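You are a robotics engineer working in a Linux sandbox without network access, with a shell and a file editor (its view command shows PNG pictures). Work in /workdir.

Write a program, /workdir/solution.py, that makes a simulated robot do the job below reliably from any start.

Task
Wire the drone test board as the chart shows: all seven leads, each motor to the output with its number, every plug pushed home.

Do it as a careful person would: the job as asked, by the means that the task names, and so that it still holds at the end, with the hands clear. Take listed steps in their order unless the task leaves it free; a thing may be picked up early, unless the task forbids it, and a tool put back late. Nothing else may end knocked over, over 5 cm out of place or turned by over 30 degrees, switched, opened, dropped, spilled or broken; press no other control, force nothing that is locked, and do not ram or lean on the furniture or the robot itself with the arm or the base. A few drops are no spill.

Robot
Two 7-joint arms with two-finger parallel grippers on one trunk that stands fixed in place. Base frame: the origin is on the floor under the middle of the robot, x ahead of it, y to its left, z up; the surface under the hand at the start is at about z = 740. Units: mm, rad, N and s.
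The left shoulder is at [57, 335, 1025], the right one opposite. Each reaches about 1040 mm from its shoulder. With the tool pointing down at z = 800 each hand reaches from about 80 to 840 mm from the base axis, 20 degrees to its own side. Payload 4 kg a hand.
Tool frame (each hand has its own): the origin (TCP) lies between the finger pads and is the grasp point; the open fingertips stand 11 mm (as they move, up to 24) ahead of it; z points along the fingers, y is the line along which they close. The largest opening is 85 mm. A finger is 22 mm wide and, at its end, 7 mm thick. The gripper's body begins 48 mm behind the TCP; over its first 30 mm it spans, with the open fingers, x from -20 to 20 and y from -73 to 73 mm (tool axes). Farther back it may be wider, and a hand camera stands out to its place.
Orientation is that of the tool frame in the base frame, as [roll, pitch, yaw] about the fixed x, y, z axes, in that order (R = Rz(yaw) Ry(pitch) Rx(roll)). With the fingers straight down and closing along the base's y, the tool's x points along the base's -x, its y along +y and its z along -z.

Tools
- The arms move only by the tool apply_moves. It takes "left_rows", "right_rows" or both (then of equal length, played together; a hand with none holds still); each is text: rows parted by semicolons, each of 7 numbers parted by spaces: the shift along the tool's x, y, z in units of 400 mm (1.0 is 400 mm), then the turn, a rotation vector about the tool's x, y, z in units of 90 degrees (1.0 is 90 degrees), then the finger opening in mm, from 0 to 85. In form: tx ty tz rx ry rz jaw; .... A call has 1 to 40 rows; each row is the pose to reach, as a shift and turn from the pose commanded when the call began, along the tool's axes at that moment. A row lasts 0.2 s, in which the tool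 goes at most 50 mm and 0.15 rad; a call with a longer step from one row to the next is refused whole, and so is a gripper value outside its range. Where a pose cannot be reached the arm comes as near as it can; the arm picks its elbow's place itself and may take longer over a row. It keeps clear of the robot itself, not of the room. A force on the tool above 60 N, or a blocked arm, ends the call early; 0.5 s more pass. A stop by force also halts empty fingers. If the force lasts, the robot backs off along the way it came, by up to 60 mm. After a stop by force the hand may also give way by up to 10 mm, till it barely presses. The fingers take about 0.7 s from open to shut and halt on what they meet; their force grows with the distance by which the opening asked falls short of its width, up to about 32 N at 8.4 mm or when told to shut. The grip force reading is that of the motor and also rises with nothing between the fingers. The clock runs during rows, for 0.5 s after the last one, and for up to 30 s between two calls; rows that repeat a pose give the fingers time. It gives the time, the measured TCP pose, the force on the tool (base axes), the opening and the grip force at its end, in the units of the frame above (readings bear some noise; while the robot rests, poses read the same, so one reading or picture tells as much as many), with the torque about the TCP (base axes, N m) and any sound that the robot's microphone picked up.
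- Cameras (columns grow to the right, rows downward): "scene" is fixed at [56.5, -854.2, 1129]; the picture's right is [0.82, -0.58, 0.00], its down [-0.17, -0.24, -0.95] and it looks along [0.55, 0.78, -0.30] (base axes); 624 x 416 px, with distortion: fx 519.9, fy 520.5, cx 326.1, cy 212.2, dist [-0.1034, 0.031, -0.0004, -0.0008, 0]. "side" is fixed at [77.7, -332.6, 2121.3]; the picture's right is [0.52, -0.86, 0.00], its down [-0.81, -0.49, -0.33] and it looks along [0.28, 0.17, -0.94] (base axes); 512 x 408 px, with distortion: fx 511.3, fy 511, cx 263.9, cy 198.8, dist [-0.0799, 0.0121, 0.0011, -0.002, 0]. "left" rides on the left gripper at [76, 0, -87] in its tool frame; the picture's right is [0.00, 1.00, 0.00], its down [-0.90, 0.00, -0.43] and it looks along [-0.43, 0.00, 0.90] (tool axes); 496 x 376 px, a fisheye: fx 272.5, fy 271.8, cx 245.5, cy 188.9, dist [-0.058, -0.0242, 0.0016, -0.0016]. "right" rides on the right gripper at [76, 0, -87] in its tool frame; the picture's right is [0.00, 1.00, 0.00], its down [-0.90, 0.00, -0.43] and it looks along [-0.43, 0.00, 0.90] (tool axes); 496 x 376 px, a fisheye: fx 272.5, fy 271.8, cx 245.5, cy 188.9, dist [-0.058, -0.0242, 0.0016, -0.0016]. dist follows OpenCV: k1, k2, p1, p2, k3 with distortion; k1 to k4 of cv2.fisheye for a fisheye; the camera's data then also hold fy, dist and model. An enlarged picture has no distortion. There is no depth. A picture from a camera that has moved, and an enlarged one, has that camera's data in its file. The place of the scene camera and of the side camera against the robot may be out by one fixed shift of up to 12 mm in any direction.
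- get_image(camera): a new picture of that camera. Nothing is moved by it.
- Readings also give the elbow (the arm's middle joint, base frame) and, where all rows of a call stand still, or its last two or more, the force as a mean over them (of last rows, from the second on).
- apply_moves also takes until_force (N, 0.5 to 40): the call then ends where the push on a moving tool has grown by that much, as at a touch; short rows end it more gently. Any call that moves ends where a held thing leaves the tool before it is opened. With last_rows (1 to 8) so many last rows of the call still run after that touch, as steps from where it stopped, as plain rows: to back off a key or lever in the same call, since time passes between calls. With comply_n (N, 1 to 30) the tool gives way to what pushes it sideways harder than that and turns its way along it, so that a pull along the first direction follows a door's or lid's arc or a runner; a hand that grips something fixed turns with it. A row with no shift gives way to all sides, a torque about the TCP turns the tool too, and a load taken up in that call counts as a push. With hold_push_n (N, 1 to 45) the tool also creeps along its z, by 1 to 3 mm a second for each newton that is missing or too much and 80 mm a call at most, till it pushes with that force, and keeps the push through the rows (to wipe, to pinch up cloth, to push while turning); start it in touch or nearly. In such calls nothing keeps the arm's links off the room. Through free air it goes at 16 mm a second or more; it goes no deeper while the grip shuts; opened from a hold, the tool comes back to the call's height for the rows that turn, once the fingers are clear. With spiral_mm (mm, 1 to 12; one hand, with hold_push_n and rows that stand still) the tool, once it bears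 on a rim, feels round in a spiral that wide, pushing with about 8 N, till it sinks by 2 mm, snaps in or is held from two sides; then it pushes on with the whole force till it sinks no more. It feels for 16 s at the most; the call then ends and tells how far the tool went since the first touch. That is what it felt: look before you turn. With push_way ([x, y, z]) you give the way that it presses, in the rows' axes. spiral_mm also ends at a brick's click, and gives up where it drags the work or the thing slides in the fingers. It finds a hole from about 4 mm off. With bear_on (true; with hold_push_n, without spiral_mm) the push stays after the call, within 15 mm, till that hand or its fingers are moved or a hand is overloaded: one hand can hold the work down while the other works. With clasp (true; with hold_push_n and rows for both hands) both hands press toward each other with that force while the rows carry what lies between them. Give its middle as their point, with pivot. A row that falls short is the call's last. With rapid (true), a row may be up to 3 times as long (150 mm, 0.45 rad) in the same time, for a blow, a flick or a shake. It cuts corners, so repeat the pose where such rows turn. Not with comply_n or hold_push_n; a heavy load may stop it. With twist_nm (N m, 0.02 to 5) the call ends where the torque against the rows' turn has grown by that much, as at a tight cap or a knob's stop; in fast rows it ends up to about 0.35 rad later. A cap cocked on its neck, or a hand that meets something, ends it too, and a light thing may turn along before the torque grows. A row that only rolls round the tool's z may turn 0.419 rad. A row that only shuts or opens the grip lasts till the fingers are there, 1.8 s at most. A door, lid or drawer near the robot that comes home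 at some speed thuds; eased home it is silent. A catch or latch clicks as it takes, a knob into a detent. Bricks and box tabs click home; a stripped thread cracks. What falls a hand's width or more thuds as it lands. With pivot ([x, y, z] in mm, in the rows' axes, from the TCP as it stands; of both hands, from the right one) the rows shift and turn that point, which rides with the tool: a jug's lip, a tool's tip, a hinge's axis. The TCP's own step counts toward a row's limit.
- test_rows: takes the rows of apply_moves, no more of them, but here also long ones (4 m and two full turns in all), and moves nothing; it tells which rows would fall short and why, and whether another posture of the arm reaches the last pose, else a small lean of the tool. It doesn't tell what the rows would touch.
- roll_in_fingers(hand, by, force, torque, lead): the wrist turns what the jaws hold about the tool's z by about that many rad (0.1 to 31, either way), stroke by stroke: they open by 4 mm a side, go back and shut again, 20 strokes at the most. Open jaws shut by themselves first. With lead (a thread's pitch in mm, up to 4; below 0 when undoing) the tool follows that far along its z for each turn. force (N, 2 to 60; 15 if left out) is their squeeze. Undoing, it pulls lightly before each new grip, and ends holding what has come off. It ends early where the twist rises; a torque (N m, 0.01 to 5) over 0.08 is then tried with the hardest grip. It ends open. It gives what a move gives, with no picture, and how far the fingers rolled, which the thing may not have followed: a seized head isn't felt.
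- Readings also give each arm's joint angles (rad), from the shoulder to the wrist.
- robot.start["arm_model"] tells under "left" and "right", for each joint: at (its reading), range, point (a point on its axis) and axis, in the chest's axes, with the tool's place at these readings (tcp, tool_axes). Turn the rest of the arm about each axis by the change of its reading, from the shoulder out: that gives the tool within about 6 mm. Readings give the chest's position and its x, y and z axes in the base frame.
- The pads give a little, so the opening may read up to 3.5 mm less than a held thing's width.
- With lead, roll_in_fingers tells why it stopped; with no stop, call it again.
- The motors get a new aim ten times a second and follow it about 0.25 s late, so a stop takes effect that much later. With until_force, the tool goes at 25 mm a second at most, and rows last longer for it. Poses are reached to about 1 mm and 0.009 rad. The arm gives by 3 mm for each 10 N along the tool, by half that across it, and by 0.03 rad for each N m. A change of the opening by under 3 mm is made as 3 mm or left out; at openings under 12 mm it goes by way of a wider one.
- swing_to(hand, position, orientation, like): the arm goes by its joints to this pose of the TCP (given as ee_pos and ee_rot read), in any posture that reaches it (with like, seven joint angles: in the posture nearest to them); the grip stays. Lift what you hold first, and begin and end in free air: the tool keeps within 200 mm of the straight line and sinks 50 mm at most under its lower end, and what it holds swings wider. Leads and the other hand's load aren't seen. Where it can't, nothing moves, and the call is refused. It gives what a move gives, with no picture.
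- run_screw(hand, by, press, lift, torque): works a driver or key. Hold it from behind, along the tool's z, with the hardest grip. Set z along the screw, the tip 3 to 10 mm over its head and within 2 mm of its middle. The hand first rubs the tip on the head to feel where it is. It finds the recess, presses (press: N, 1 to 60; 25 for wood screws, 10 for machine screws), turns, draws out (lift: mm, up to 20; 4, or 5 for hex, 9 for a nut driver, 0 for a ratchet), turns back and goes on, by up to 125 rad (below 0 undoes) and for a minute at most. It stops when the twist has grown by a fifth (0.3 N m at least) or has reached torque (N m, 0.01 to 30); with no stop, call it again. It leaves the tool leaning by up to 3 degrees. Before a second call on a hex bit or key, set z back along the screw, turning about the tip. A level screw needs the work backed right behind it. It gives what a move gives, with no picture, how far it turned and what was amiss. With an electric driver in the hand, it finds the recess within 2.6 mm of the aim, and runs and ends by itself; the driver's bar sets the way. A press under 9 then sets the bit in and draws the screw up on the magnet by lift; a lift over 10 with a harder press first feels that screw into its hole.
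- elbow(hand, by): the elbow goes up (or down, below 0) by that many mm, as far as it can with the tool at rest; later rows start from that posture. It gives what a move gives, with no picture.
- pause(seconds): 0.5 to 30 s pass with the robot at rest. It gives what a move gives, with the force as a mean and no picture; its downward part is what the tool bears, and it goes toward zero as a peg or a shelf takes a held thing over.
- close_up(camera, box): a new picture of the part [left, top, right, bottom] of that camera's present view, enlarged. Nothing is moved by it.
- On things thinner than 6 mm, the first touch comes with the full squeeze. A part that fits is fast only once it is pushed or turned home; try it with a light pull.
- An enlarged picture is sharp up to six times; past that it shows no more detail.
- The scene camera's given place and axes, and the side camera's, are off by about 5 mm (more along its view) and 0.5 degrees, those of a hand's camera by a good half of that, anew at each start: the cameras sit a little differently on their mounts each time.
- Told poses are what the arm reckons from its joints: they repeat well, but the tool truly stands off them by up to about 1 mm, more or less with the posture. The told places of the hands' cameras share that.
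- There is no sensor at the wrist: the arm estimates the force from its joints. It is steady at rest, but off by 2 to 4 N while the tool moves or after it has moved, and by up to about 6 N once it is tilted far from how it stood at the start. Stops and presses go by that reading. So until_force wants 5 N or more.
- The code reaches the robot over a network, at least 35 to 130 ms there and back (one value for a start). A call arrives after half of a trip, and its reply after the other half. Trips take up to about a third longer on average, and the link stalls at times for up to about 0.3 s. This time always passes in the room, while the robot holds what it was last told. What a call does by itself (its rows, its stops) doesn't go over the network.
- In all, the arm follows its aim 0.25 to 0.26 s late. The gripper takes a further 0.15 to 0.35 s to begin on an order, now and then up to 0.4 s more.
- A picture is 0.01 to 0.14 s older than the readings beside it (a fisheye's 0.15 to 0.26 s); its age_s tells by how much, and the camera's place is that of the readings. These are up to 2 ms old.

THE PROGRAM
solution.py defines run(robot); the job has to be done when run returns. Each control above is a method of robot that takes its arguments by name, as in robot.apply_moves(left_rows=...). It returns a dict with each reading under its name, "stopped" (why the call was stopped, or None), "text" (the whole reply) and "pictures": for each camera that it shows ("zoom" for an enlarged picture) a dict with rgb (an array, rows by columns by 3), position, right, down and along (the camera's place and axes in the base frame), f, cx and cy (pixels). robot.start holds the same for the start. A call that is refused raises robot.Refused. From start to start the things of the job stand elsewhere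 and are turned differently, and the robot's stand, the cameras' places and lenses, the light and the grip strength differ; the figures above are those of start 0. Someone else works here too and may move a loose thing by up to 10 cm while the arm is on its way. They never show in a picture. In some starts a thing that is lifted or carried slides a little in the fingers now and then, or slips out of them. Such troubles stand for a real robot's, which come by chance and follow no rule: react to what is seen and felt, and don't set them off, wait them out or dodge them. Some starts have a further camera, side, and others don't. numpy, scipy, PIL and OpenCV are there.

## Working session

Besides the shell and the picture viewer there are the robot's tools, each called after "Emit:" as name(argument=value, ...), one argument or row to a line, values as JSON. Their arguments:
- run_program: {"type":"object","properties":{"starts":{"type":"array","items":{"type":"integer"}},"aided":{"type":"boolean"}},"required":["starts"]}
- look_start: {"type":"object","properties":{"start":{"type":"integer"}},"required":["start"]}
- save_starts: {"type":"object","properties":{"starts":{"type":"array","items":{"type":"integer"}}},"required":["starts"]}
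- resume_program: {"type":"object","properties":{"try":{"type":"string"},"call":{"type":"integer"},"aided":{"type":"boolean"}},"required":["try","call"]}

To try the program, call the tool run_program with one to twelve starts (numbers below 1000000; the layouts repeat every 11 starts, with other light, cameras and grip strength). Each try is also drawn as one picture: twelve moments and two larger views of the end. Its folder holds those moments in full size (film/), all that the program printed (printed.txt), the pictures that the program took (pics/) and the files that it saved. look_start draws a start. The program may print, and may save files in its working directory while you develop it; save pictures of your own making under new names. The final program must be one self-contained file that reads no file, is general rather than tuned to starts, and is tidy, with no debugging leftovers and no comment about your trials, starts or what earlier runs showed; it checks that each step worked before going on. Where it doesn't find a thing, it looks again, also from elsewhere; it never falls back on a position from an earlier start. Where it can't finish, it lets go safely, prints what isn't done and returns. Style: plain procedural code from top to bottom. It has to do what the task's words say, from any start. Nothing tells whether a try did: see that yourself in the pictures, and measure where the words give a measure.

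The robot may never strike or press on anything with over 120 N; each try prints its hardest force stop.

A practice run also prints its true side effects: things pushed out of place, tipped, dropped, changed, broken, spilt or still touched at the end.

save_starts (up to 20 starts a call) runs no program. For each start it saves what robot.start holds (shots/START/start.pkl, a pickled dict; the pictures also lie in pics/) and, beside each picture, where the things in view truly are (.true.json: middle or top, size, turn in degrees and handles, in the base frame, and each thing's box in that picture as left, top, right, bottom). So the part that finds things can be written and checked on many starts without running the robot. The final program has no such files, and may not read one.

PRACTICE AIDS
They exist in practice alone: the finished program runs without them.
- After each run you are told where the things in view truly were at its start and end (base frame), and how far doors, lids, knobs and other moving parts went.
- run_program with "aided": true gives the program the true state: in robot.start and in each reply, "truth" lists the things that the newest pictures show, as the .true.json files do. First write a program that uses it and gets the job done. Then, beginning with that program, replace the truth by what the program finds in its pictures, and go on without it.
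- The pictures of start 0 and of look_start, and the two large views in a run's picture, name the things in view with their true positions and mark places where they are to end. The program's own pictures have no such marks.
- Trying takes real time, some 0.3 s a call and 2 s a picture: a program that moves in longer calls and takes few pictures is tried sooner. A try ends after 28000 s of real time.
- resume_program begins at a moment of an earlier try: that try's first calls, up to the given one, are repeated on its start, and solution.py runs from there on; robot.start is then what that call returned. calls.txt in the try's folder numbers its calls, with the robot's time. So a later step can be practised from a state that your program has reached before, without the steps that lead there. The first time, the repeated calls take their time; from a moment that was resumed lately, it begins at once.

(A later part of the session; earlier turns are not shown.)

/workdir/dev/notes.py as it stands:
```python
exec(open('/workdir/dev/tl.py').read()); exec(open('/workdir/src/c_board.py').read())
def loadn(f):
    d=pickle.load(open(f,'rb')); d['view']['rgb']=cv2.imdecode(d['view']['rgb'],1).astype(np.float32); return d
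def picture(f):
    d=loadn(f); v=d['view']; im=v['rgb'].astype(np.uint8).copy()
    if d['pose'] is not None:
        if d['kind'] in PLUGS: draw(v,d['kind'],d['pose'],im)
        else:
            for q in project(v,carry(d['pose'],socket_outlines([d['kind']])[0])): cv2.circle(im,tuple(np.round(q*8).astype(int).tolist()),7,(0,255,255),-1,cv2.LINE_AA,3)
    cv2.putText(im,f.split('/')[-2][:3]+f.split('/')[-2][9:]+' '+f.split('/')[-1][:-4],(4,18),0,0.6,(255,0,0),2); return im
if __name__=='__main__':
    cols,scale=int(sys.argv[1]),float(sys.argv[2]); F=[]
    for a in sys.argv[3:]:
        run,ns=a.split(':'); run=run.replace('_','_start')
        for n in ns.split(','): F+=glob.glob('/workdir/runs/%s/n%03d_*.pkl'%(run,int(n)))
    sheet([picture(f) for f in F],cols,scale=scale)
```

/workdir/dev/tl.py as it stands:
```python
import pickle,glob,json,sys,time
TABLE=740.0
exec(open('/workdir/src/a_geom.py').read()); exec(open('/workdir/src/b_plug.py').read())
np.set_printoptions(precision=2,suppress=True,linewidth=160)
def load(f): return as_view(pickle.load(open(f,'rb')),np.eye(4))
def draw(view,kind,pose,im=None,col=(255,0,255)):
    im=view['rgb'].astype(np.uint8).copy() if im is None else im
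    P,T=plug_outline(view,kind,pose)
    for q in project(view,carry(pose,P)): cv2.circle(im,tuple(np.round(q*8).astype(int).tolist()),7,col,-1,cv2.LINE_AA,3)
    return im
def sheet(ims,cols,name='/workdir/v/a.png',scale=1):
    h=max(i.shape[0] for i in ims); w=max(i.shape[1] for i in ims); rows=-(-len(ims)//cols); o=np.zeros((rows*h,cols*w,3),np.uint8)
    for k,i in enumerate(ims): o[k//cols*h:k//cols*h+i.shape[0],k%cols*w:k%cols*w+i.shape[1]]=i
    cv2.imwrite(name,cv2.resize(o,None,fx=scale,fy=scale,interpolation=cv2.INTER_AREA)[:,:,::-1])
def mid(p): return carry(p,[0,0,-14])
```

Emit:
run_program(
  starts=[0,1,2,3],
  aided=true,
)

```text
start 0: the program ran to its end; ended at 206 s after 107 calls; force stops 0; side effects: none; picture: runs/015_start0/film.png
truly, at the start (base frame, mm): red power lead middle [605.0, 208.0, 745.0]; yellow power plug middle [461.0, 210.0, 745.0], turned -92.0 degrees; yellow power plug middle [749.0, 210.0, 746.0], turned -89.0 degrees; red power lead middle [558.0, -275.0, 743.0]; yellow power plug middle [414.0, -281.0, 745.0], turned -88.0 degrees; yellow power plug middle [702.0, -269.0, 745.0], turned -88.0 degrees; red power lead middle [666.0, 209.0, 743.0]; yellow power plug middle [533.0, 262.0, 745.0], turned -111.0 degrees; yellow power plug middle [799.0, 154.0, 745.0], turned -112.0 degrees; red power lead middle [583.0, -324.0, 743.0]; yellow power plug middle [439.0, -327.0, 745.0], turned -89.0 degrees; yellow power plug middle [727.0, -322.0, 745.0], turned -89.0 degrees; black barrel lead middle [611.0, 283.0, 743.0]; black barrel plug middle [467.0, 290.0, 745.0], turned -92.0 degrees; black barrel plug middle [755.0, 277.0, 745.0], turned -92.0 degrees; blue network lead middle [625.0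, -417.0, 744.0]
truly, at the end (base frame, mm): red power lead middle [605.0, 208.0, 745.0]; yellow power plug middle [461.0, 210.0, 745.0], turned -92.0 degrees; yellow power plug middle [749.0, 210.0, 746.0], turned -89.0 degrees; red power lead middle [674.0, -142.0, 865.0]; yellow power plug middle [659.0, -178.0, 789.0], turned 90.0 degrees; yellow power plug middle [659.0, -105.0, 789.0], turned 90.0 degrees; red power lead middle [666.0, 209.0, 743.0]; yellow power plug middle [533.0, 262.0, 745.0], turned -111.0 degrees; yellow power plug middle [799.0, 154.0, 745.0], turned -112.0 degrees; red power lead middle [583.0, -324.0, 743.0]; yellow power plug middle [439.0, -327.0, 745.0], turned -89.0 degrees; yellow power plug middle [727.0, -322.0, 745.0], turned -89.0 degrees; black barrel lead middle [611.0, 283.0, 743.0]; black barrel plug middle [467.0, 290.0, 745.0], turned -92.0 degrees; black barrel plug middle [755.0, 277.0, 745.0], turned -92.0 degrees; blue network lead middle [625.0, -417.0, 744.0]
real 186 s

start 1: the program ran to its end; ended at 186 s after 97 calls; force stops 0; side effects: ib supply a is still touched; picture: runs/015_start1/film.png
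truly, at the start (base frame, mm): red power lead middle [600.0, 168.0, 743.0]; yellow power plug middle [457.0, 182.0, 745.0], turned -96.0 degrees; yellow power plug middle [744.0, 153.0, 745.0], turned -96.0 degrees; red power lead middle [692.0, -321.0, 746.0]; yellow power plug middle [549.0, -302.0, 746.0], turned -98.0 degrees; yellow power plug middle [835.0, -332.0, 745.0], turned -92.0 degrees; red power lead middle [602.0, 245.0, 743.0]; yellow power plug middle [458.0, 253.0, 745.0], turned -93.0 degrees; yellow power plug middle [746.0, 238.0, 745.0], turned -93.0 degrees; red power lead middle [658.0, -321.0, 743.0]; yellow power plug middle [521.0, -364.0, 745.0], turned -78.0 degrees; yellow power plug middle [791.0, -265.0, 745.0], turned -67.0 degrees; black barrel lead middle [679.0, 307.0, 743.0]; black barrel plug middle [535.0, 317.0, 745.0], turned -94.0 degrees; black barrel plug middle [822.0, 298.0, 745.0], turned -94.0 degrees; blue network lead middle [587.0, -395.0, 744.0]
truly, at the end (base frame, mm): red power lead middle [600.0, 168.0, 743.0]; yellow power plug middle [457.0, 182.0, 745.0], turned -96.0 degrees; yellow power plug middle [744.0, 153.0, 745.0], turned -96.0 degrees; red power lead middle [692.0, -321.0, 746.0]; yellow power plug middle [549.0, -302.0, 746.0], turned -98.0 degrees; yellow power plug middle [835.0, -332.0, 745.0], turned -92.0 degrees; red power lead middle [602.0, 245.0, 743.0]; yellow power plug middle [458.0, 253.0, 745.0], turned -93.0 degrees; yellow power plug middle [746.0, 238.0, 745.0], turned -93.0 degrees; red power lead middle [658.0, -321.0, 743.0]; yellow power plug middle [521.0, -364.0, 745.0], turned -78.0 degrees; yellow power plug middle [791.0, -265.0, 745.0], turned -67.0 degrees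; black barrel lead middle [612.0, -46.0, 864.0]; black barrel plug middle [554.0, -50.0, 789.0], turned 90.0 degrees; black barrel plug middle [637.0, -49.0, 789.0], turned 89.0 degrees; blue network lead middle [587.0, -395.0, 744.0]
FAILED Trouble('no click')
real 169 s

start 2: the program ran to its end; ended at 195 s after 93 calls; force stops 0; side effects: none; picture: runs/015_start2/film.png
truly, at the start (base frame, mm): red power lead middle [577.0, 186.0, 743.0]; yellow power plug middle [434.0, 168.0, 745.0], turned -83.0 degrees; yellow power plug middle [720.0, 204.0, 745.0], turned -83.0 degrees; red power lead middle [665.0, -270.0, 743.0]; yellow power plug middle [521.0, -272.0, 745.0], turned -89.0 degrees; yellow power plug middle [809.0, -269.0, 745.0], turned -89.0 degrees; red power lead middle [682.0, 261.0, 743.0]; yellow power plug middle [538.0, 253.0, 745.0], turned -87.0 degrees; yellow power plug middle [826.0, 268.0, 745.0], turned -87.0 degrees; red power lead middle [697.0, -349.0, 743.0]; yellow power plug middle [554.0, -368.0, 745.0], turned -83.0 degrees; yellow power plug middle [840.0, -331.0, 745.0], turned -83.0 degrees; black barrel lead middle [573.0, 342.0, 743.0]; black barrel plug middle [439.0, 392.0, 745.0], turned -108.0 degrees; black barrel plug middle [708.0, 293.0, 745.0], turned -107.0 degrees; blue network lead middle [594.0, -316.0, 744.0]
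truly, at the end (base frame, mm): red power lead middle [577.0, 186.0, 743.0]; yellow power plug middle [434.0, 168.0, 745.0], turned -83.0 degrees; yellow power plug middle [720.0, 204.0, 745.0], turned -83.0 degrees; red power lead middle [665.0, -270.0, 743.0]; yellow power plug middle [521.0, -272.0, 745.0], turned -89.0 degrees; yellow power plug middle [809.0, -269.0, 745.0], turned -89.0 degrees; red power lead middle [682.0, 261.0, 743.0]; yellow power plug middle [538.0, 253.0, 745.0], turned -87.0 degrees; yellow power plug middle [826.0, 268.0, 745.0], turned -87.0 degrees; red power lead middle [697.0, -349.0, 743.0]; yellow power plug middle [554.0, -368.0, 745.0], turned -83.0 degrees; yellow power plug middle [840.0, -331.0, 745.0], turned -83.0 degrees; black barrel lead middle [573.0, 341.0, 743.0]; black barrel plug middle [439.0, 392.0, 745.0], turned -108.0 degrees; black barrel plug middle [708.0, 293.0, 745.0], turned -107.0 degrees; blue network lead middle [594.0, -316.0, 744.0]
real 176 s

start 3: the program ran to its end; ended at 167 s after 98 calls; force stops 0; side effects: none; picture: runs/015_start3/film.png
truly, at the start (base frame, mm): red power lead middle [655.0, 216.0, 743.0]; yellow power plug middle [516.0, 180.0, 745.0], turned -75.0 degrees; yellow power plug middle [795.0, 253.0, 745.0], turned -75.0 degrees; red power lead middle [578.0, -279.0, 743.0]; yellow power plug middle [435.0, -296.0, 745.0], turned -83.0 degrees; yellow power plug middle [721.0, -262.0, 745.0], turned -83.0 degrees; red power lead middle [666.0, 286.0, 744.0]; yellow power plug middle [526.0, 252.0, 746.0], turned -74.0 degrees; yellow power plug middle [807.0, 315.0, 745.0], turned -78.0 degrees; red power lead middle [548.0, -342.0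, 743.0]; yellow power plug middle [404.0, -356.0, 745.0], turned -84.0 degrees; yellow power plug middle [691.0, -329.0, 745.0], turned -84.0 degrees; black barrel lead middle [569.0, 219.0, 743.0]; black barrel plug middle [425.0, 220.0, 745.0], turned -91.0 degrees; black barrel plug middle [712.0, 214.0, 746.0], turned -95.0 degrees; blue network lead middle [680.0, -397.0, 744.0]
truly, at the end (base frame, mm): red power lead middle [655.0, 216.0, 743.0]; yellow power plug middle [516.0, 180.0, 745.0], turned -75.0 degrees; yellow power plug middle [795.0, 253.0, 745.0], turned -75.0 degrees; red power lead middle [578.0, -279.0, 743.0]; yellow power plug middle [435.0, -296.0, 745.0], turned -83.0 degrees; yellow power plug middle [721.0, -262.0, 745.0], turned -83.0 degrees; red power lead middle [666.0, 286.0, 744.0]; yellow power plug middle [526.0, 252.0, 746.0], turned -74.0 degrees; yellow power plug middle [807.0, 315.0, 745.0], turned -78.0 degrees; red power lead middle [548.0, -342.0, 743.0]; yellow power plug middle [404.0, -356.0, 745.0], turned -84.0 degrees; yellow power plug middle [691.0, -329.0, 745.0], turned -84.0 degrees; black barrel lead middle [569.0, 219.0, 743.0]; black barrel plug middle [425.0, 220.0, 745.0], turned -91.0 degrees; black barrel plug middle [712.0, 214.0, 746.0], turned -95.0 degrees; blue network lead middle [591.0, 28.0, 862.0]
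real 150 s
```

```bash
cd /workdir && for s in 0 1; do echo == $s; grep -v '^  c' runs/015_start$s/log.txt | grep -v '^  File\|^    \S' | cut -c1-200 | sed 's/ torque=.*//' ; done
```

```text
== 0
[605.1 -50.  776.4   0.    0.    0.1] ['[ 0.8  0.5  0.8  0.2 -0.1 -0.2]', '[ 1.6  3.3 -1.8 -0.1  0.   0.3]']
n001 t=59.0 c=25 lying red at [ 415.5 -280.8  745.9] axis [-1.   -0.04  0.03] yaw 2 score=0.67 share=0.69 crowded=0.0 band=-1.07
n002 t=78.3 c=35 hanging red at [444.3  23.6 830.4] axis [ 0.  0. -1.] yaw -90 swing=0.0
n003 t=81.7 c=37 second red at [444.2  26.  831.5] axis [-0.    0.02 -1.  ] yaw -91 share=0.91 band=0.86
n004 t=85.1 c=39 closer red at [444.1  26.  831.5] axis [-0.    0.02 -1.  ] yaw -91 share=0.91
n005 t=88.5 c=42 held red at [443.   25.7 831.6] axis [-0.02  0.03 -1.  ] yaw -91 share=0.77 moved=[-0.2 -0.3  0.6  0.6  0.7  0.7] grip=[-0.4 -0.3  0.4  0.6  0.9  0.7] all=[0.77 0.33 0.41 0.24 0.23 0.
n006 t=103.0 c=50 hanging red at [423.6 -30.7 830.4] axis [ 0.  0. -1.] yaw 90 swing=40.06
n007 t=112.7 c=54 hanging red at [432.9 -35.  830.4] axis [ 0.  0. -1.] yaw 90 swing=0.0
n008 t=115.9 c=56 second red at [433.8 -42.2 836.5] axis [-0.05  0.03 -1.  ] yaw -240 share=0.88 band=0.55
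n009 t=120.3 c=58 closer red at [433.7 -42.7 836.4] axis [-0.05  0.03 -1.  ] yaw -240 share=0.89
n010 t=123.8 c=61 held red at [432.  -44.  836.3] axis [-0.04  0.03 -1.  ] yaw -242 share=0.7 moved=[-0.1 -0.2  0.6  0.2  0.5  1.4] grip=[-0.7 -0.2  0.5  0.2  0.4  1.4] all=[0.7  0.45 0.3  0.34 0.25 0
n011 t=135.8 c=66 held red at [ 658.5 -106.   809.2] axis [-0.01  0.01 -1.  ] yaw -0 share=0.75 moved=[ 0.3  0.2 -0.1 -0.7  0.2  0.3] grip=[-0.1 -0.2  0.3 -0.1  1.1  1. ] all=[0.75 0.46 0.38 0.34 0.3 
n012 t=135.8 c=66 socket OUT 1 share=0.92 off=[0.69 0.42 0.21]
t=138.4 c=68 above tip=[-0.06  0.78  0.55]
t=139.4 c=69 entered tip=[-0.37 -1.24 -0.97] force=[-1.4  1.   3.5]
     >> the left tool went since the first touch: [-2.5, 2.1, -4.4]
     >> stopped in row 3 (left hand): it sank and bears again, or is held from two sides; the commanded pose is now the measured one
t=150.3 c=70 spiral tip=[-0.34 -0.28 -4.81] force=[0.9 0.6 0.6]
t=151.1 c=71 push tip=[-0.34 -0.28 -4.81] told=[-0.26 -0.24 -6.81] force=[-0.7  1.5  3.3]
t=151.9 c=72 push tip=[-0.26 -0.28 -4.79] told=[-0.32 -0.12 -8.81] force=[-1.5  2.1  5.8]
t=152.6 c=73 push tip=[-0.32 -0.26 -4.78] told=[ -0.47   0.05 -10.81] force=[-2.5  3.1  8.1]
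t=153.4 c=74 push tip=[-0.24 -0.26 -4.86] told=[ -0.68   0.29 -12.81] force=[-3.4  3.8 10.8]
t=154.2 c=75 push tip=[-0.32 -0.29 -4.82] told=[ -0.99   0.58 -14.81] force=[-2.7  2.1 12.1]
t=154.9 c=76 push tip=[-0.24 -0.29 -4.8 ] told=[ -1.21   0.76 -16.81] force=[-3.6  2.7 14.8]
t=155.7 c=77 push tip=[-0.26 -0.21 -4.89] told=[ -1.54   0.97 -18.81] force=[-4.3  4.4 17.2]
t=156.5 c=78 push tip=[-0.28 -0.21 -5.16] told=[ -1.92   1.3  -20.81] force=[-4.2  3.4 18.4]
t=157.2 c=79 push tip=[-0.14 -0.31 -5.45] told=[ -2.27   1.54 -22.81] force=[-5.3  4.  21. ]
t=158.0 c=80 push tip=[-0.08 -0.37 -5.61] told=[ -2.78   1.87 -24.81] force=[-4.5  3.4 22.8]
t=158.8 c=81 push tip=[-0.08 -0.44 -5.7 ] told=[ -3.24   2.18 -26.81] force=[-5.1  3.9 24.2]
t=159.6 c=82 push tip=[-0.12 -0.39 -5.86] told=[ -3.75   2.56 -28.81] force=[-4.2  3.5 26.3]
t=160.4 c=83 push tip=[-0.15 -0.33 -5.93] told=[ -4.17   2.88 -30.81] force=[-4.9  4.  28.5]
     >> heard: snap
t=161.2 c=84 push tip=[ 0.4  -0.4  -9.92] told=[ -4.63   3.22 -32.81] force=[-1.5  2.2 25.5]
t=162.1 c=85 eased tip=[  0.26  -0.29 -10.01] force=[-1.7  2.6  3.7]
n013 t=171.7 c=91 held red at [ 659.5 -177.8  808.4] axis [-0.01 -0.01 -1.  ] yaw -0 share=0.75 moved=[ 0.1 -0.1  0.2  0.3  0.3  0.3] grip=[-0.6 -0.4  0.7  0.5  0.7  1.7] all=[0.75 0.44 0.36 0.4  0.31
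n014 t=171.7 c=91 socket MOTOR 1 share=0.9 off=[ 0.59 -0.04  0.27]
t=174.3 c=93 above tip=[0.08 0.27 0.55]
t=175.3 c=94 entered tip=[-0.72  0.1  -1.35] force=[-2.2 -0.8  4.2]
     >> the right tool went since the first touch: [-0.7, 0.3, -3.6]
t=192.1 c=95 spiral tip=[-0.57 -0.19 -4.91] force=[-10.2  -3.9  12.6]
t=192.8 c=96 push tip=[-0.59 -0.09 -5.  ] told=[-1.39 -0.51 -6.91] force=[-10.3  -4.6  15. ]
t=193.7 c=97 push tip=[-0.57 -0.16 -5.17] told=[-2.2  -0.91 -8.91] force=[-10.5  -4.   17.2]
t=194.4 c=98 push tip=[-0.51 -0.1  -5.24] told=[ -3.04  -1.25 -10.91] force=[-9.6 -3.7 18.7]
t=195.2 c=99 push tip=[-0.61 -0.13 -5.44] told=[ -3.84  -1.58 -12.91] force=[-10.2  -3.8  20.3]
t=195.9 c=100 push tip=[-0.51 -0.13 -5.59] told=[ -4.64  -1.91 -14.91] force=[-9.2 -4.2 22.1]
t=196.7 c=101 push tip=[-0.43 -0.03 -6.17] told=[ -5.4   -2.28 -16.91] force=[-9.5 -3.3 23.9]
     >> heard: snap
t=197.5 c=102 push tip=[ -0.43  -0.43 -10.07] told=[ -6.21  -2.61 -18.91] force=[-5.  -3.5 20.7]
t=198.5 c=103 eased tip=[ -0.33  -0.49 -10.11] force=[-8.9 -4.7 12.7]
== 1
  refused swing_to it found no way there; nothing moved
[604.6 -49.7 776.7   0.    0.   -0.1] ['[ 1.9  0.9  3.1 -0.1 -0.1 -0.1]', '[-1.6  1.2  1.9 -0.  -0.6  0. ]']
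n001 t=64.3 c=27 lying black at [537.3 317.8 744.8] axis [-1.    0.07 -0.01] yaw -4 score=0.51 share=0.83 crowded=0.0 band=0.0
n002 t=84.6 c=37 hanging black at [443.6  -1.4 830.7] axis [ 0.  0. -1.] yaw 90 swing=0.0
n003 t=88.2 c=39 second black at [443.3  16.2 817.1] axis [-0.    0.04 -1.  ] yaw -270 share=0.89 band=-0.0
n004 t=91.9 c=41 closer black at [443.1  15.4 817.4] axis [-0.    0.04 -1.  ] yaw 90 share=0.91
n005 t=95.6 c=44 held black at [442.5  16.4 816.5] axis [-0.01  0.04 -1.  ] yaw -270 share=0.62 moved=[-0.4 -0.   1.9 -0.6  0.2 -0.5] grip=[ 0.4 -0.   2.7 -0.6  0.5 -0.5] all=[0.34 0.62 0.27 0.32 0.16
n006 t=110.7 c=52 hanging black at [459.3  61.4 830.7] axis [ 0.  0. -1.] yaw -90 swing=0.71
n007 t=114.2 c=54 second black at [456.6  52.2 828.1] axis [-0.05 -0.06 -1.  ] yaw -125 share=0.91 band=-0.0
n008 t=118.2 c=56 closer black at [456.7  51.8 828.2] axis [-0.05 -0.06 -1.  ] yaw -125 share=0.93
n009 t=121.8 c=59 held black at [457.5  52.9 836. ] axis [-0.05 -0.06 -1.  ] yaw -126 share=0.37 moved=[ 0.1  0.4 -7.8 -0.7 -0.1  0. ] grip=[-0.2  0.4 -7.9 -0.7 -0.   0. ] all=[0.32 0.28 0.33 0.23 0.3
n010 t=133.6 c=64 held black at [635.6 -49.7 809. ] axis [-0.01 -0.01 -1.  ] yaw -0 share=0.6 moved=[ 0.7 -0.1 -0.3  0.5  0.4  0.1] grip=[ 1.  -0.1  2.5 -0.1  0.9 -0.4] all=[0.6  0.35 0.38 0.3  0.31 0
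n011 t=133.6 c=64 socket hub 12 V share=0.94 off=[-0.26  0.12  0.5 ]
t=136.4 c=66 above tip=[ 1.23 -0.14  0.75]
t=137.4 c=67 entered tip=[ 1.14  0.19 -2.52] force=[ 2.6 -0.3  3.1]
     >> the right tool went since the first touch: [1.4, 1.3, -2.8]
t=154.7 c=68 spiral tip=[ 1.33  0.03 -6.97] force=[2.9 0.1 5.6]
t=155.5 c=69 push tip=[ 1.33  0.03 -6.97] told=[ 1.56  0.04 -8.97] force=[ 1.9 -0.7  8.6]
t=156.5 c=70 push tip=[ 1.23  0.04 -6.97] told=[  1.71  -0.01 -10.97] force=[ 0.3 -0.7 11.6]
t=157.3 c=71 push tip=[ 1.33  0.1  -7.07] told=[  1.77  -0.07 -12.97] force=[-2.3 -2.6 14.7]
t=158.2 c=72 push tip=[ 1.39  0.04 -7.35] told=[  1.59  -0.31 -14.97] force=[-1.8 -2.1 15.7]
     >> heard: snap
t=159.0 c=73 push tip=[  1.35  -0.09 -11.05] told=[  1.42  -0.47 -16.97] force=[-2.2 -3.3 12.2]
t=160.0 c=74 eased tip=[  1.41  -0.09 -11.06] force=[ 2.  -2.   3.7]
n012 t=169.8 c=80 held black at [552.6 -50.  808.5] axis [ 0.  0. -1.] yaw -0 share=0.36 moved=[ 0.1 -0.   0.1 -0.1 -0.1 -0. ] grip=[-0.1  0.4 -7.8 -0.8 -0.1  0. ] all=[0.36 0.36 0.37 0.34 0.29 0.34 0
n013 t=169.8 c=80 socket computer 12 V share=0.88 off=[ 0.04 -0.58  0.59]
t=172.6 c=82 above tip=[-1.   -1.    3.44]
     >> heard: snap
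t=173.6 c=83 entered tip=[-1.21 -0.95 -3.36] force=[-3.9  0.4  6.4]
t=174.5 c=84 push tip=[-1.31 -0.95 -3.46] told=[-1.52 -0.92 -5.36] force=[-4.4  1.   8.3]
t=175.3 c=85 push tip=[-1.31 -0.91 -3.43] told=[-1.83 -0.84 -7.36] force=[-4.4  0.6 10.7]
t=176.2 c=86 push tip=[-1.25 -0.99 -3.42] told=[-2.14 -0.8  -9.36] force=[-5.3  1.4 13.7]
t=177.0 c=87 push tip=[-1.18 -0.99 -3.41] told=[ -2.55  -0.67 -11.36] force=[-5.7  2.7 17.1]
t=177.8 c=88 push tip=[-1.29 -1.05 -3.48] told=[ -3.01  -0.44 -13.36] force=[-4.2  2.3 19. ]
t=178.7 c=89 push tip=[-1.22 -1.05 -3.47] told=[ -3.31  -0.21 -15.36] force=[-5.1  3.1 22.2]
t=179.5 c=90 push tip=[-1.16 -1.04 -3.55] told=[ -3.72   0.07 -17.36] force=[-6.   3.9 25. ]
t=180.3 c=91 push tip=[-1.17 -1.07 -3.53] told=[ -4.21   0.42 -19.36] force=[-5.8  3.4 27.6]
t=181.2 c=92 push tip=[-1.04 -1.12 -3.6 ] told=[ -4.69   0.74 -21.36] force=[-5.1  2.6 29.7]
t=182.0 c=93 push tip=[-0.84 -1.01 -3.68] told=[ -5.17   1.02 -23.36] force=[-4.9  3.6 32.3]
t=182.8 c=94 push tip=[-0.72 -1.08 -3.85] told=[ -5.7    1.33 -25.36] force=[-4.3  3.  34.1]
t=183.7 c=95 push tip=[-0.62 -1.   -4.02] told=[ -6.24   1.62 -27.36] force=[-5.2  3.6 36.4]
t=184.5 c=96 push tip=[-0.46 -1.   -4.78] told=[ -6.89   1.93 -29.36] force=[-4.3  3.8 38.2]
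t=185.6 c=97 eased tip=[-0.18 -0.81 -4.73] force=[-4.4  0.6  6.8]
Traceback (most recent call last):
<run_path>.Trouble: no click
```

```bash
cd /workdir && for s in 2 3; do echo == $s; grep -v '^  c' runs/015_start$s/log.txt | grep -v '^  File\|^    \S' | cut -c1-200 | sed 's/ torque=.*//' ; done
```

```text
== 2
[604.5 -50.  776.6   0.    0.    0. ] ['[-0.2  0.1 -2.8  0.3 -0.1 -0.3]', '[-0.6  3.5  0.1  0.1 -0.1  0.4]']
n001 t=58.0 c=25 lying white at [440.2 334.8 745.7] axis [-1.    0.02  0.04] yaw -1 score=0.86 share=0.93 crowded=0.0 band=-0.0
n002 t=77.8 c=35 hanging white at [442.9 -19.3 830.6] axis [ 0.  0. -1.] yaw 90 swing=0.0
n003 t=81.1 c=37 second white at [443.3  -8.4 822.8] axis [ 0.   -0.01 -1.  ] yaw -270 share=0.93 band=-0.01
n004 t=84.6 c=39 closer white at [443.2  -8.4 822.8] axis [ 0.   -0.01 -1.  ] yaw -270 share=0.96
n005 t=88.5 c=42 held white at [442.   -8.7 823.3] axis [ 0.01 -0.03 -1.  ] yaw -270 share=0.48 moved=[ 0.4 -0.   0.1  0.3  1.1 -0.2] grip=[-0.2 -0.  -0.4  0.3  0.8 -0.2] all=[0.48 0.28 0.37 0.25 0.36
n006 t=103.2 c=50 hanging white at [446.4  42.1 830.6] axis [ 0.  0. -1.] yaw -90 swing=0.0
n007 t=106.5 c=52 second white at [445.6  43.8 832.4] axis [-0.04 -0.08 -1.  ] yaw -119 share=0.95 band=0.01
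n008 t=110.7 c=54 closer white at [445.7  44.  832.1] axis [-0.04 -0.08 -1.  ] yaw -119 share=0.87
n009 t=114.3 c=57 held white at [445.8  43.8 832.1] axis [-0.03 -0.06 -1.  ] yaw -119 share=0.36 moved=[-0.1  0.1  0.4 -0.1  0.8 -0.4] grip=[-0.7  0.1  0.7 -0.1  0.7 -0.4] all=[0.36 0.35 0.32 0.3  0.2
n010 t=126.2 c=62 held white at [551.8 -95.9 807.4] axis [-0.03 -0.   -1.  ] yaw 0 share=0.6 moved=[ 0.8  0.1  0.4 -0.1  1.6  0.1] grip=[ 0.1  0.1  1.  -0.2  2.4 -0.3] all=[0.6  0.44 0.38 0.41 0.28 0.
n011 t=126.2 c=62 socket USB share=1.0 off=[0.01 0.45 0.33]
t=128.8 c=64 above tip=[0.61 0.51 0.22]
t=129.7 c=65 entered tip=[ 1.11  0.32 -2.24] force=[4.5 1.3 5.1]
     >> the left tool went since the first touch: [0.2, 0.4, -2.5]
t=146.9 c=66 spiral tip=[ 1.19  0.01 -5.47] force=[ 1.5 -2.3  5.1]
t=147.7 c=67 push tip=[ 1.13  0.01 -5.46] told=[ 1.31 -0.18 -7.47] force=[ 0.7 -1.3  8.1]
t=148.5 c=68 push tip=[ 1.2   0.01 -5.44] told=[ 1.39 -0.28 -9.47] force=[-0.2 -0.4 11. ]
t=149.3 c=69 push tip=[ 1.18  0.05 -5.42] told=[  1.36  -0.31 -11.47] force=[-1.3  0.6 13.9]
t=150.1 c=70 push tip=[ 1.22  0.05 -5.62] told=[  1.26  -0.28 -13.47] force=[-1.5  0.9 14.9]
     >> heard: snap
t=150.8 c=71 push tip=[ 1.28  0.   -9.72] told=[  1.12  -0.22 -15.47] force=[ 1.4  0.2 11.8]
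t=151.8 c=72 eased tip=[ 1.22 -0.01 -9.76] force=[ 3.2 -3.   4.3]
n012 t=161.6 c=78 held white at [ 606.  -177.3  803.2] axis [-0.01  0.01 -1.  ] yaw 0 share=0.45 moved=[-0.3  0.5  4.8 -0.4  0.5  0. ] grip=[-0.4  0.5  4.4 -0.1  1.3 -0.2] all=[0.3  0.33 0.28 0.45 0.3
n013 t=161.6 c=78 socket CAMERA share=1.0 off=[-0.01  0.36  0.45]
t=164.2 c=80 above tip=[-0.    0.06  0.16]
t=165.2 c=81 entered tip=[-0.9   0.38 -2.54] force=[-2.8 -0.4  2.2]
     >> the right tool went since the first touch: [-2.0, -0.6, -3.3]
t=182.4 c=82 spiral tip=[-0.59  0.12 -6.49] force=[2.7 0.9 6.6]
t=183.4 c=83 push tip=[-0.62  0.12 -6.52] told=[-0.37  0.19 -8.49] force=[ 1.5  0.7 10.6]
t=184.1 c=84 push tip=[-0.68  0.14 -6.51] told=[ -0.24   0.25 -10.49] force=[ 0.8  0.5 11.8]
t=185.0 c=85 push tip=[-0.68  0.14 -6.61] told=[ -0.14   0.28 -12.49] force=[-1.7  0.2 15.8]
t=185.7 c=86 push tip=[-0.6   0.08 -6.57] told=[ -0.24   0.29 -14.49] force=[-1.4 -0.5 18.4]
t=186.5 c=87 push tip=[-0.62  0.18 -6.95] told=[ -0.35   0.26 -16.49] force=[-2.4 -0.9 21.6]
     >> heard: snap
t=187.3 c=88 push tip=[ -0.3    0.26 -10.67] told=[ -0.53   0.17 -18.49] force=[-1.  -1.4 19.2]
t=188.3 c=89 eased tip=[ -0.4    0.19 -10.64] force=[3.2 0.3 6.6]
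== 3
[605.7 -50.1 776.2   0.    0.   -0.1] ['[-0.6 -1.2 -1.4 -0.2  0.3  0.3]', '[ 1.7 -1.1 -0.6 -0.  -0.3 -0.1]']
n001 t=58.2 c=25 lying blue at [ 539.8 -417.   746.1] axis [-0.99 -0.14 -0.  ] yaw 8 score=0.73 share=0.82 crowded=0.0 band=0.0
n002 t=78.1 c=35 hanging blue at [445.7  17.1 830.2] axis [ 0.  0. -1.] yaw -90 swing=0.0
n003 t=81.5 c=37 second blue at [446.1  15.5 828.7] axis [ 0.01 -0.02 -1.  ] yaw -91 share=0.9 band=-0.1
n004 t=85.0 c=39 closer blue at [446.1  15.4 828.5] axis [ 0.01 -0.02 -1.  ] yaw -91 share=0.86
n005 t=88.7 c=42 held blue at [446.6  13.6 828.2] axis [ 0.02 -0.01 -1.  ] yaw -91 share=0.55 moved=[-0.6  0.5  0.4 -0.6  0.1 -0.5] grip=[-0.8  0.5  0.2 -0.6 -0.2 -0.5] all=[0.55 0.25 0.4  0.35 0.33 0
n006 t=103.5 c=50 hanging blue at [432.9 -33.6 830.2] axis [ 0.  0. -1.] yaw 90 swing=0.0
n007 t=106.9 c=52 second blue at [434.4 -44.2 837.1] axis [-0.03  0.01 -1.  ] yaw -242 share=0.88 band=0.1
n008 t=111.4 c=54 closer blue at [434.5 -44.1 836.8] axis [-0.03  0.   -1.  ] yaw -242 share=0.63
n009 t=115.3 c=57 held blue at [435.7 -45.1 836.3] axis [-0.04  0.   -1.  ] yaw -242 share=0.46 moved=[-1.5  0.1  0.5 -0.4 -0.1  0.2] grip=[-1.5  0.1  0.4 -0.4  0.   0.2] all=[0.46 0.27 0.22 0.2  0.22
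n010 t=126.5 c=62 held blue at [554.7  -4.7 811.4] axis [-0.01 -0.   -1.  ] yaw 0 share=0.62 moved=[-0.3 -0.   0.3  0.   0.6 -0.4] grip=[-1.8  0.   0.7 -0.4  0.6 -0.2] all=[0.62 0.44 0.46 0.35 0.34 0.
n011 t=126.5 c=62 socket LAN share=1.0 off=[-0.69  0.42  0.32]
t=129.2 c=64 above tip=[-0.03 -0.07  0.95]
t=130.2 c=65 entered tip=[-0.53  0.13 -2.95] force=[-1.9  0.8  1.8]
t=131.1 c=66 push tip=[-0.59  0.02 -3.84] told=[-0.68  0.2  -4.95] force=[-1.7  0.5  4.1]
t=131.9 c=67 push tip=[-0.4   0.13 -4.62] told=[-0.8   0.28 -6.95] force=[-2.   0.2  5.9]
t=132.7 c=68 push tip=[-0.79  0.32 -7.04] told=[-1.01  0.3  -8.95] force=[-2.3 -0.1  5.8]
t=133.5 c=69 push tip=[-0.51  0.15 -7.7 ] told=[ -1.09   0.22 -10.95] force=[-3.3 -1.1  8.9]
t=134.3 c=70 push tip=[-0.48  0.21 -7.88] told=[ -1.37   0.12 -12.95] force=[-3.7 -1.4 10.5]
t=135.1 c=71 push tip=[-0.58  0.31 -8.58] told=[ -1.68  -0.02 -14.95] force=[-4.7 -2.2 12.9]
t=135.9 c=72 push tip=[-0.5   0.32 -8.94] told=[ -2.04  -0.27 -16.95] force=[-3.7 -1.6 14.3]
t=136.7 c=73 push tip=[-0.52  0.2  -9.52] told=[ -2.35  -0.47 -18.95] force=[-4.6 -2.2 16.8]
     >> heard: snap
t=137.5 c=74 push tip=[ -0.42   0.31 -13.32] told=[ -2.72  -0.67 -20.95] force=[-2.4 -0.7 13.6]
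t=138.5 c=75 eased tip=[ -0.59   0.32 -13.34] force=[-2.5 -0.2  3.3]
n012 t=147.8 c=81 held blue at [607.8  78.3 810.9] axis [-0.01 -0.01 -1.  ] yaw 0 share=0.7 moved=[-0.1  0.   0.3  0.3  0.4 -0.3] grip=[-0.9  0.5  0.5 -0.3  0.2 -0.8] all=[0.7  0.56 0.38 0.41 0.33 0.4
n013 t=147.8 c=81 socket SCANNER share=1.0 off=[-0.03  0.45  0.75]
t=150.4 c=83 above tip=[-0.27 -0.3   0.29]
t=151.4 c=84 entered tip=[ 0.42 -0.52 -3.  ] force=[ 0.4 -0.8  1.3]
t=152.2 c=85 push tip=[ 0.52  0.06 -3.7 ] told=[ 0.45 -0.58 -5.  ] force=[-0.7 -0.4  4.1]
t=153.1 c=86 push tip=[ 0.47  0.06 -4.79] told=[ 0.36 -0.85 -7.  ] force=[-1.2 -0.8  6. ]
t=153.9 c=87 push tip=[ 0.47  0.06 -5.29] told=[ 0.24 -1.15 -9.  ] force=[-1.2 -1.1  6. ]
t=154.7 c=88 push tip=[ 0.45  0.28 -7.57] told=[  0.13  -1.47 -11.  ] force=[0.  0.3 6.1]
t=155.5 c=89 push tip=[ 0.55 -0.2  -8.17] told=[  0.11  -1.76 -13.  ] force=[-2.5  1.9  9.9]
t=156.3 c=90 push tip=[ 0.44 -0.21 -8.71] told=[ -0.14  -1.74 -15.  ] force=[-1.   1.2 10.8]
t=157.1 c=91 push tip=[ 0.62  0.2  -9.4 ] told=[ -0.22  -1.77 -17.  ] force=[-2.5  2.  13.9]
t=157.9 c=92 push tip=[ 0.71  0.2  -9.78] told=[ -0.51  -1.89 -19.  ] force=[-2.9  2.2 15.8]
     >> heard: snap
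t=158.7 c=93 push tip=[  0.51  -0.11 -14.08] told=[ -0.85  -2.01 -21.  ] force=[-0.9  2.2 12.1]
t=159.7 c=94 eased tip=[  0.44  -0.14 -14.23] force=[ 3.2 -2.6  1.5]
```

```bash
cd /workdir && python3 dev/notes.py 4 0.78 015_1:5,9,10,12 015_2:5,9,10,12 015_3:5,9,10 015_0:11
```

```text
(no output)
```

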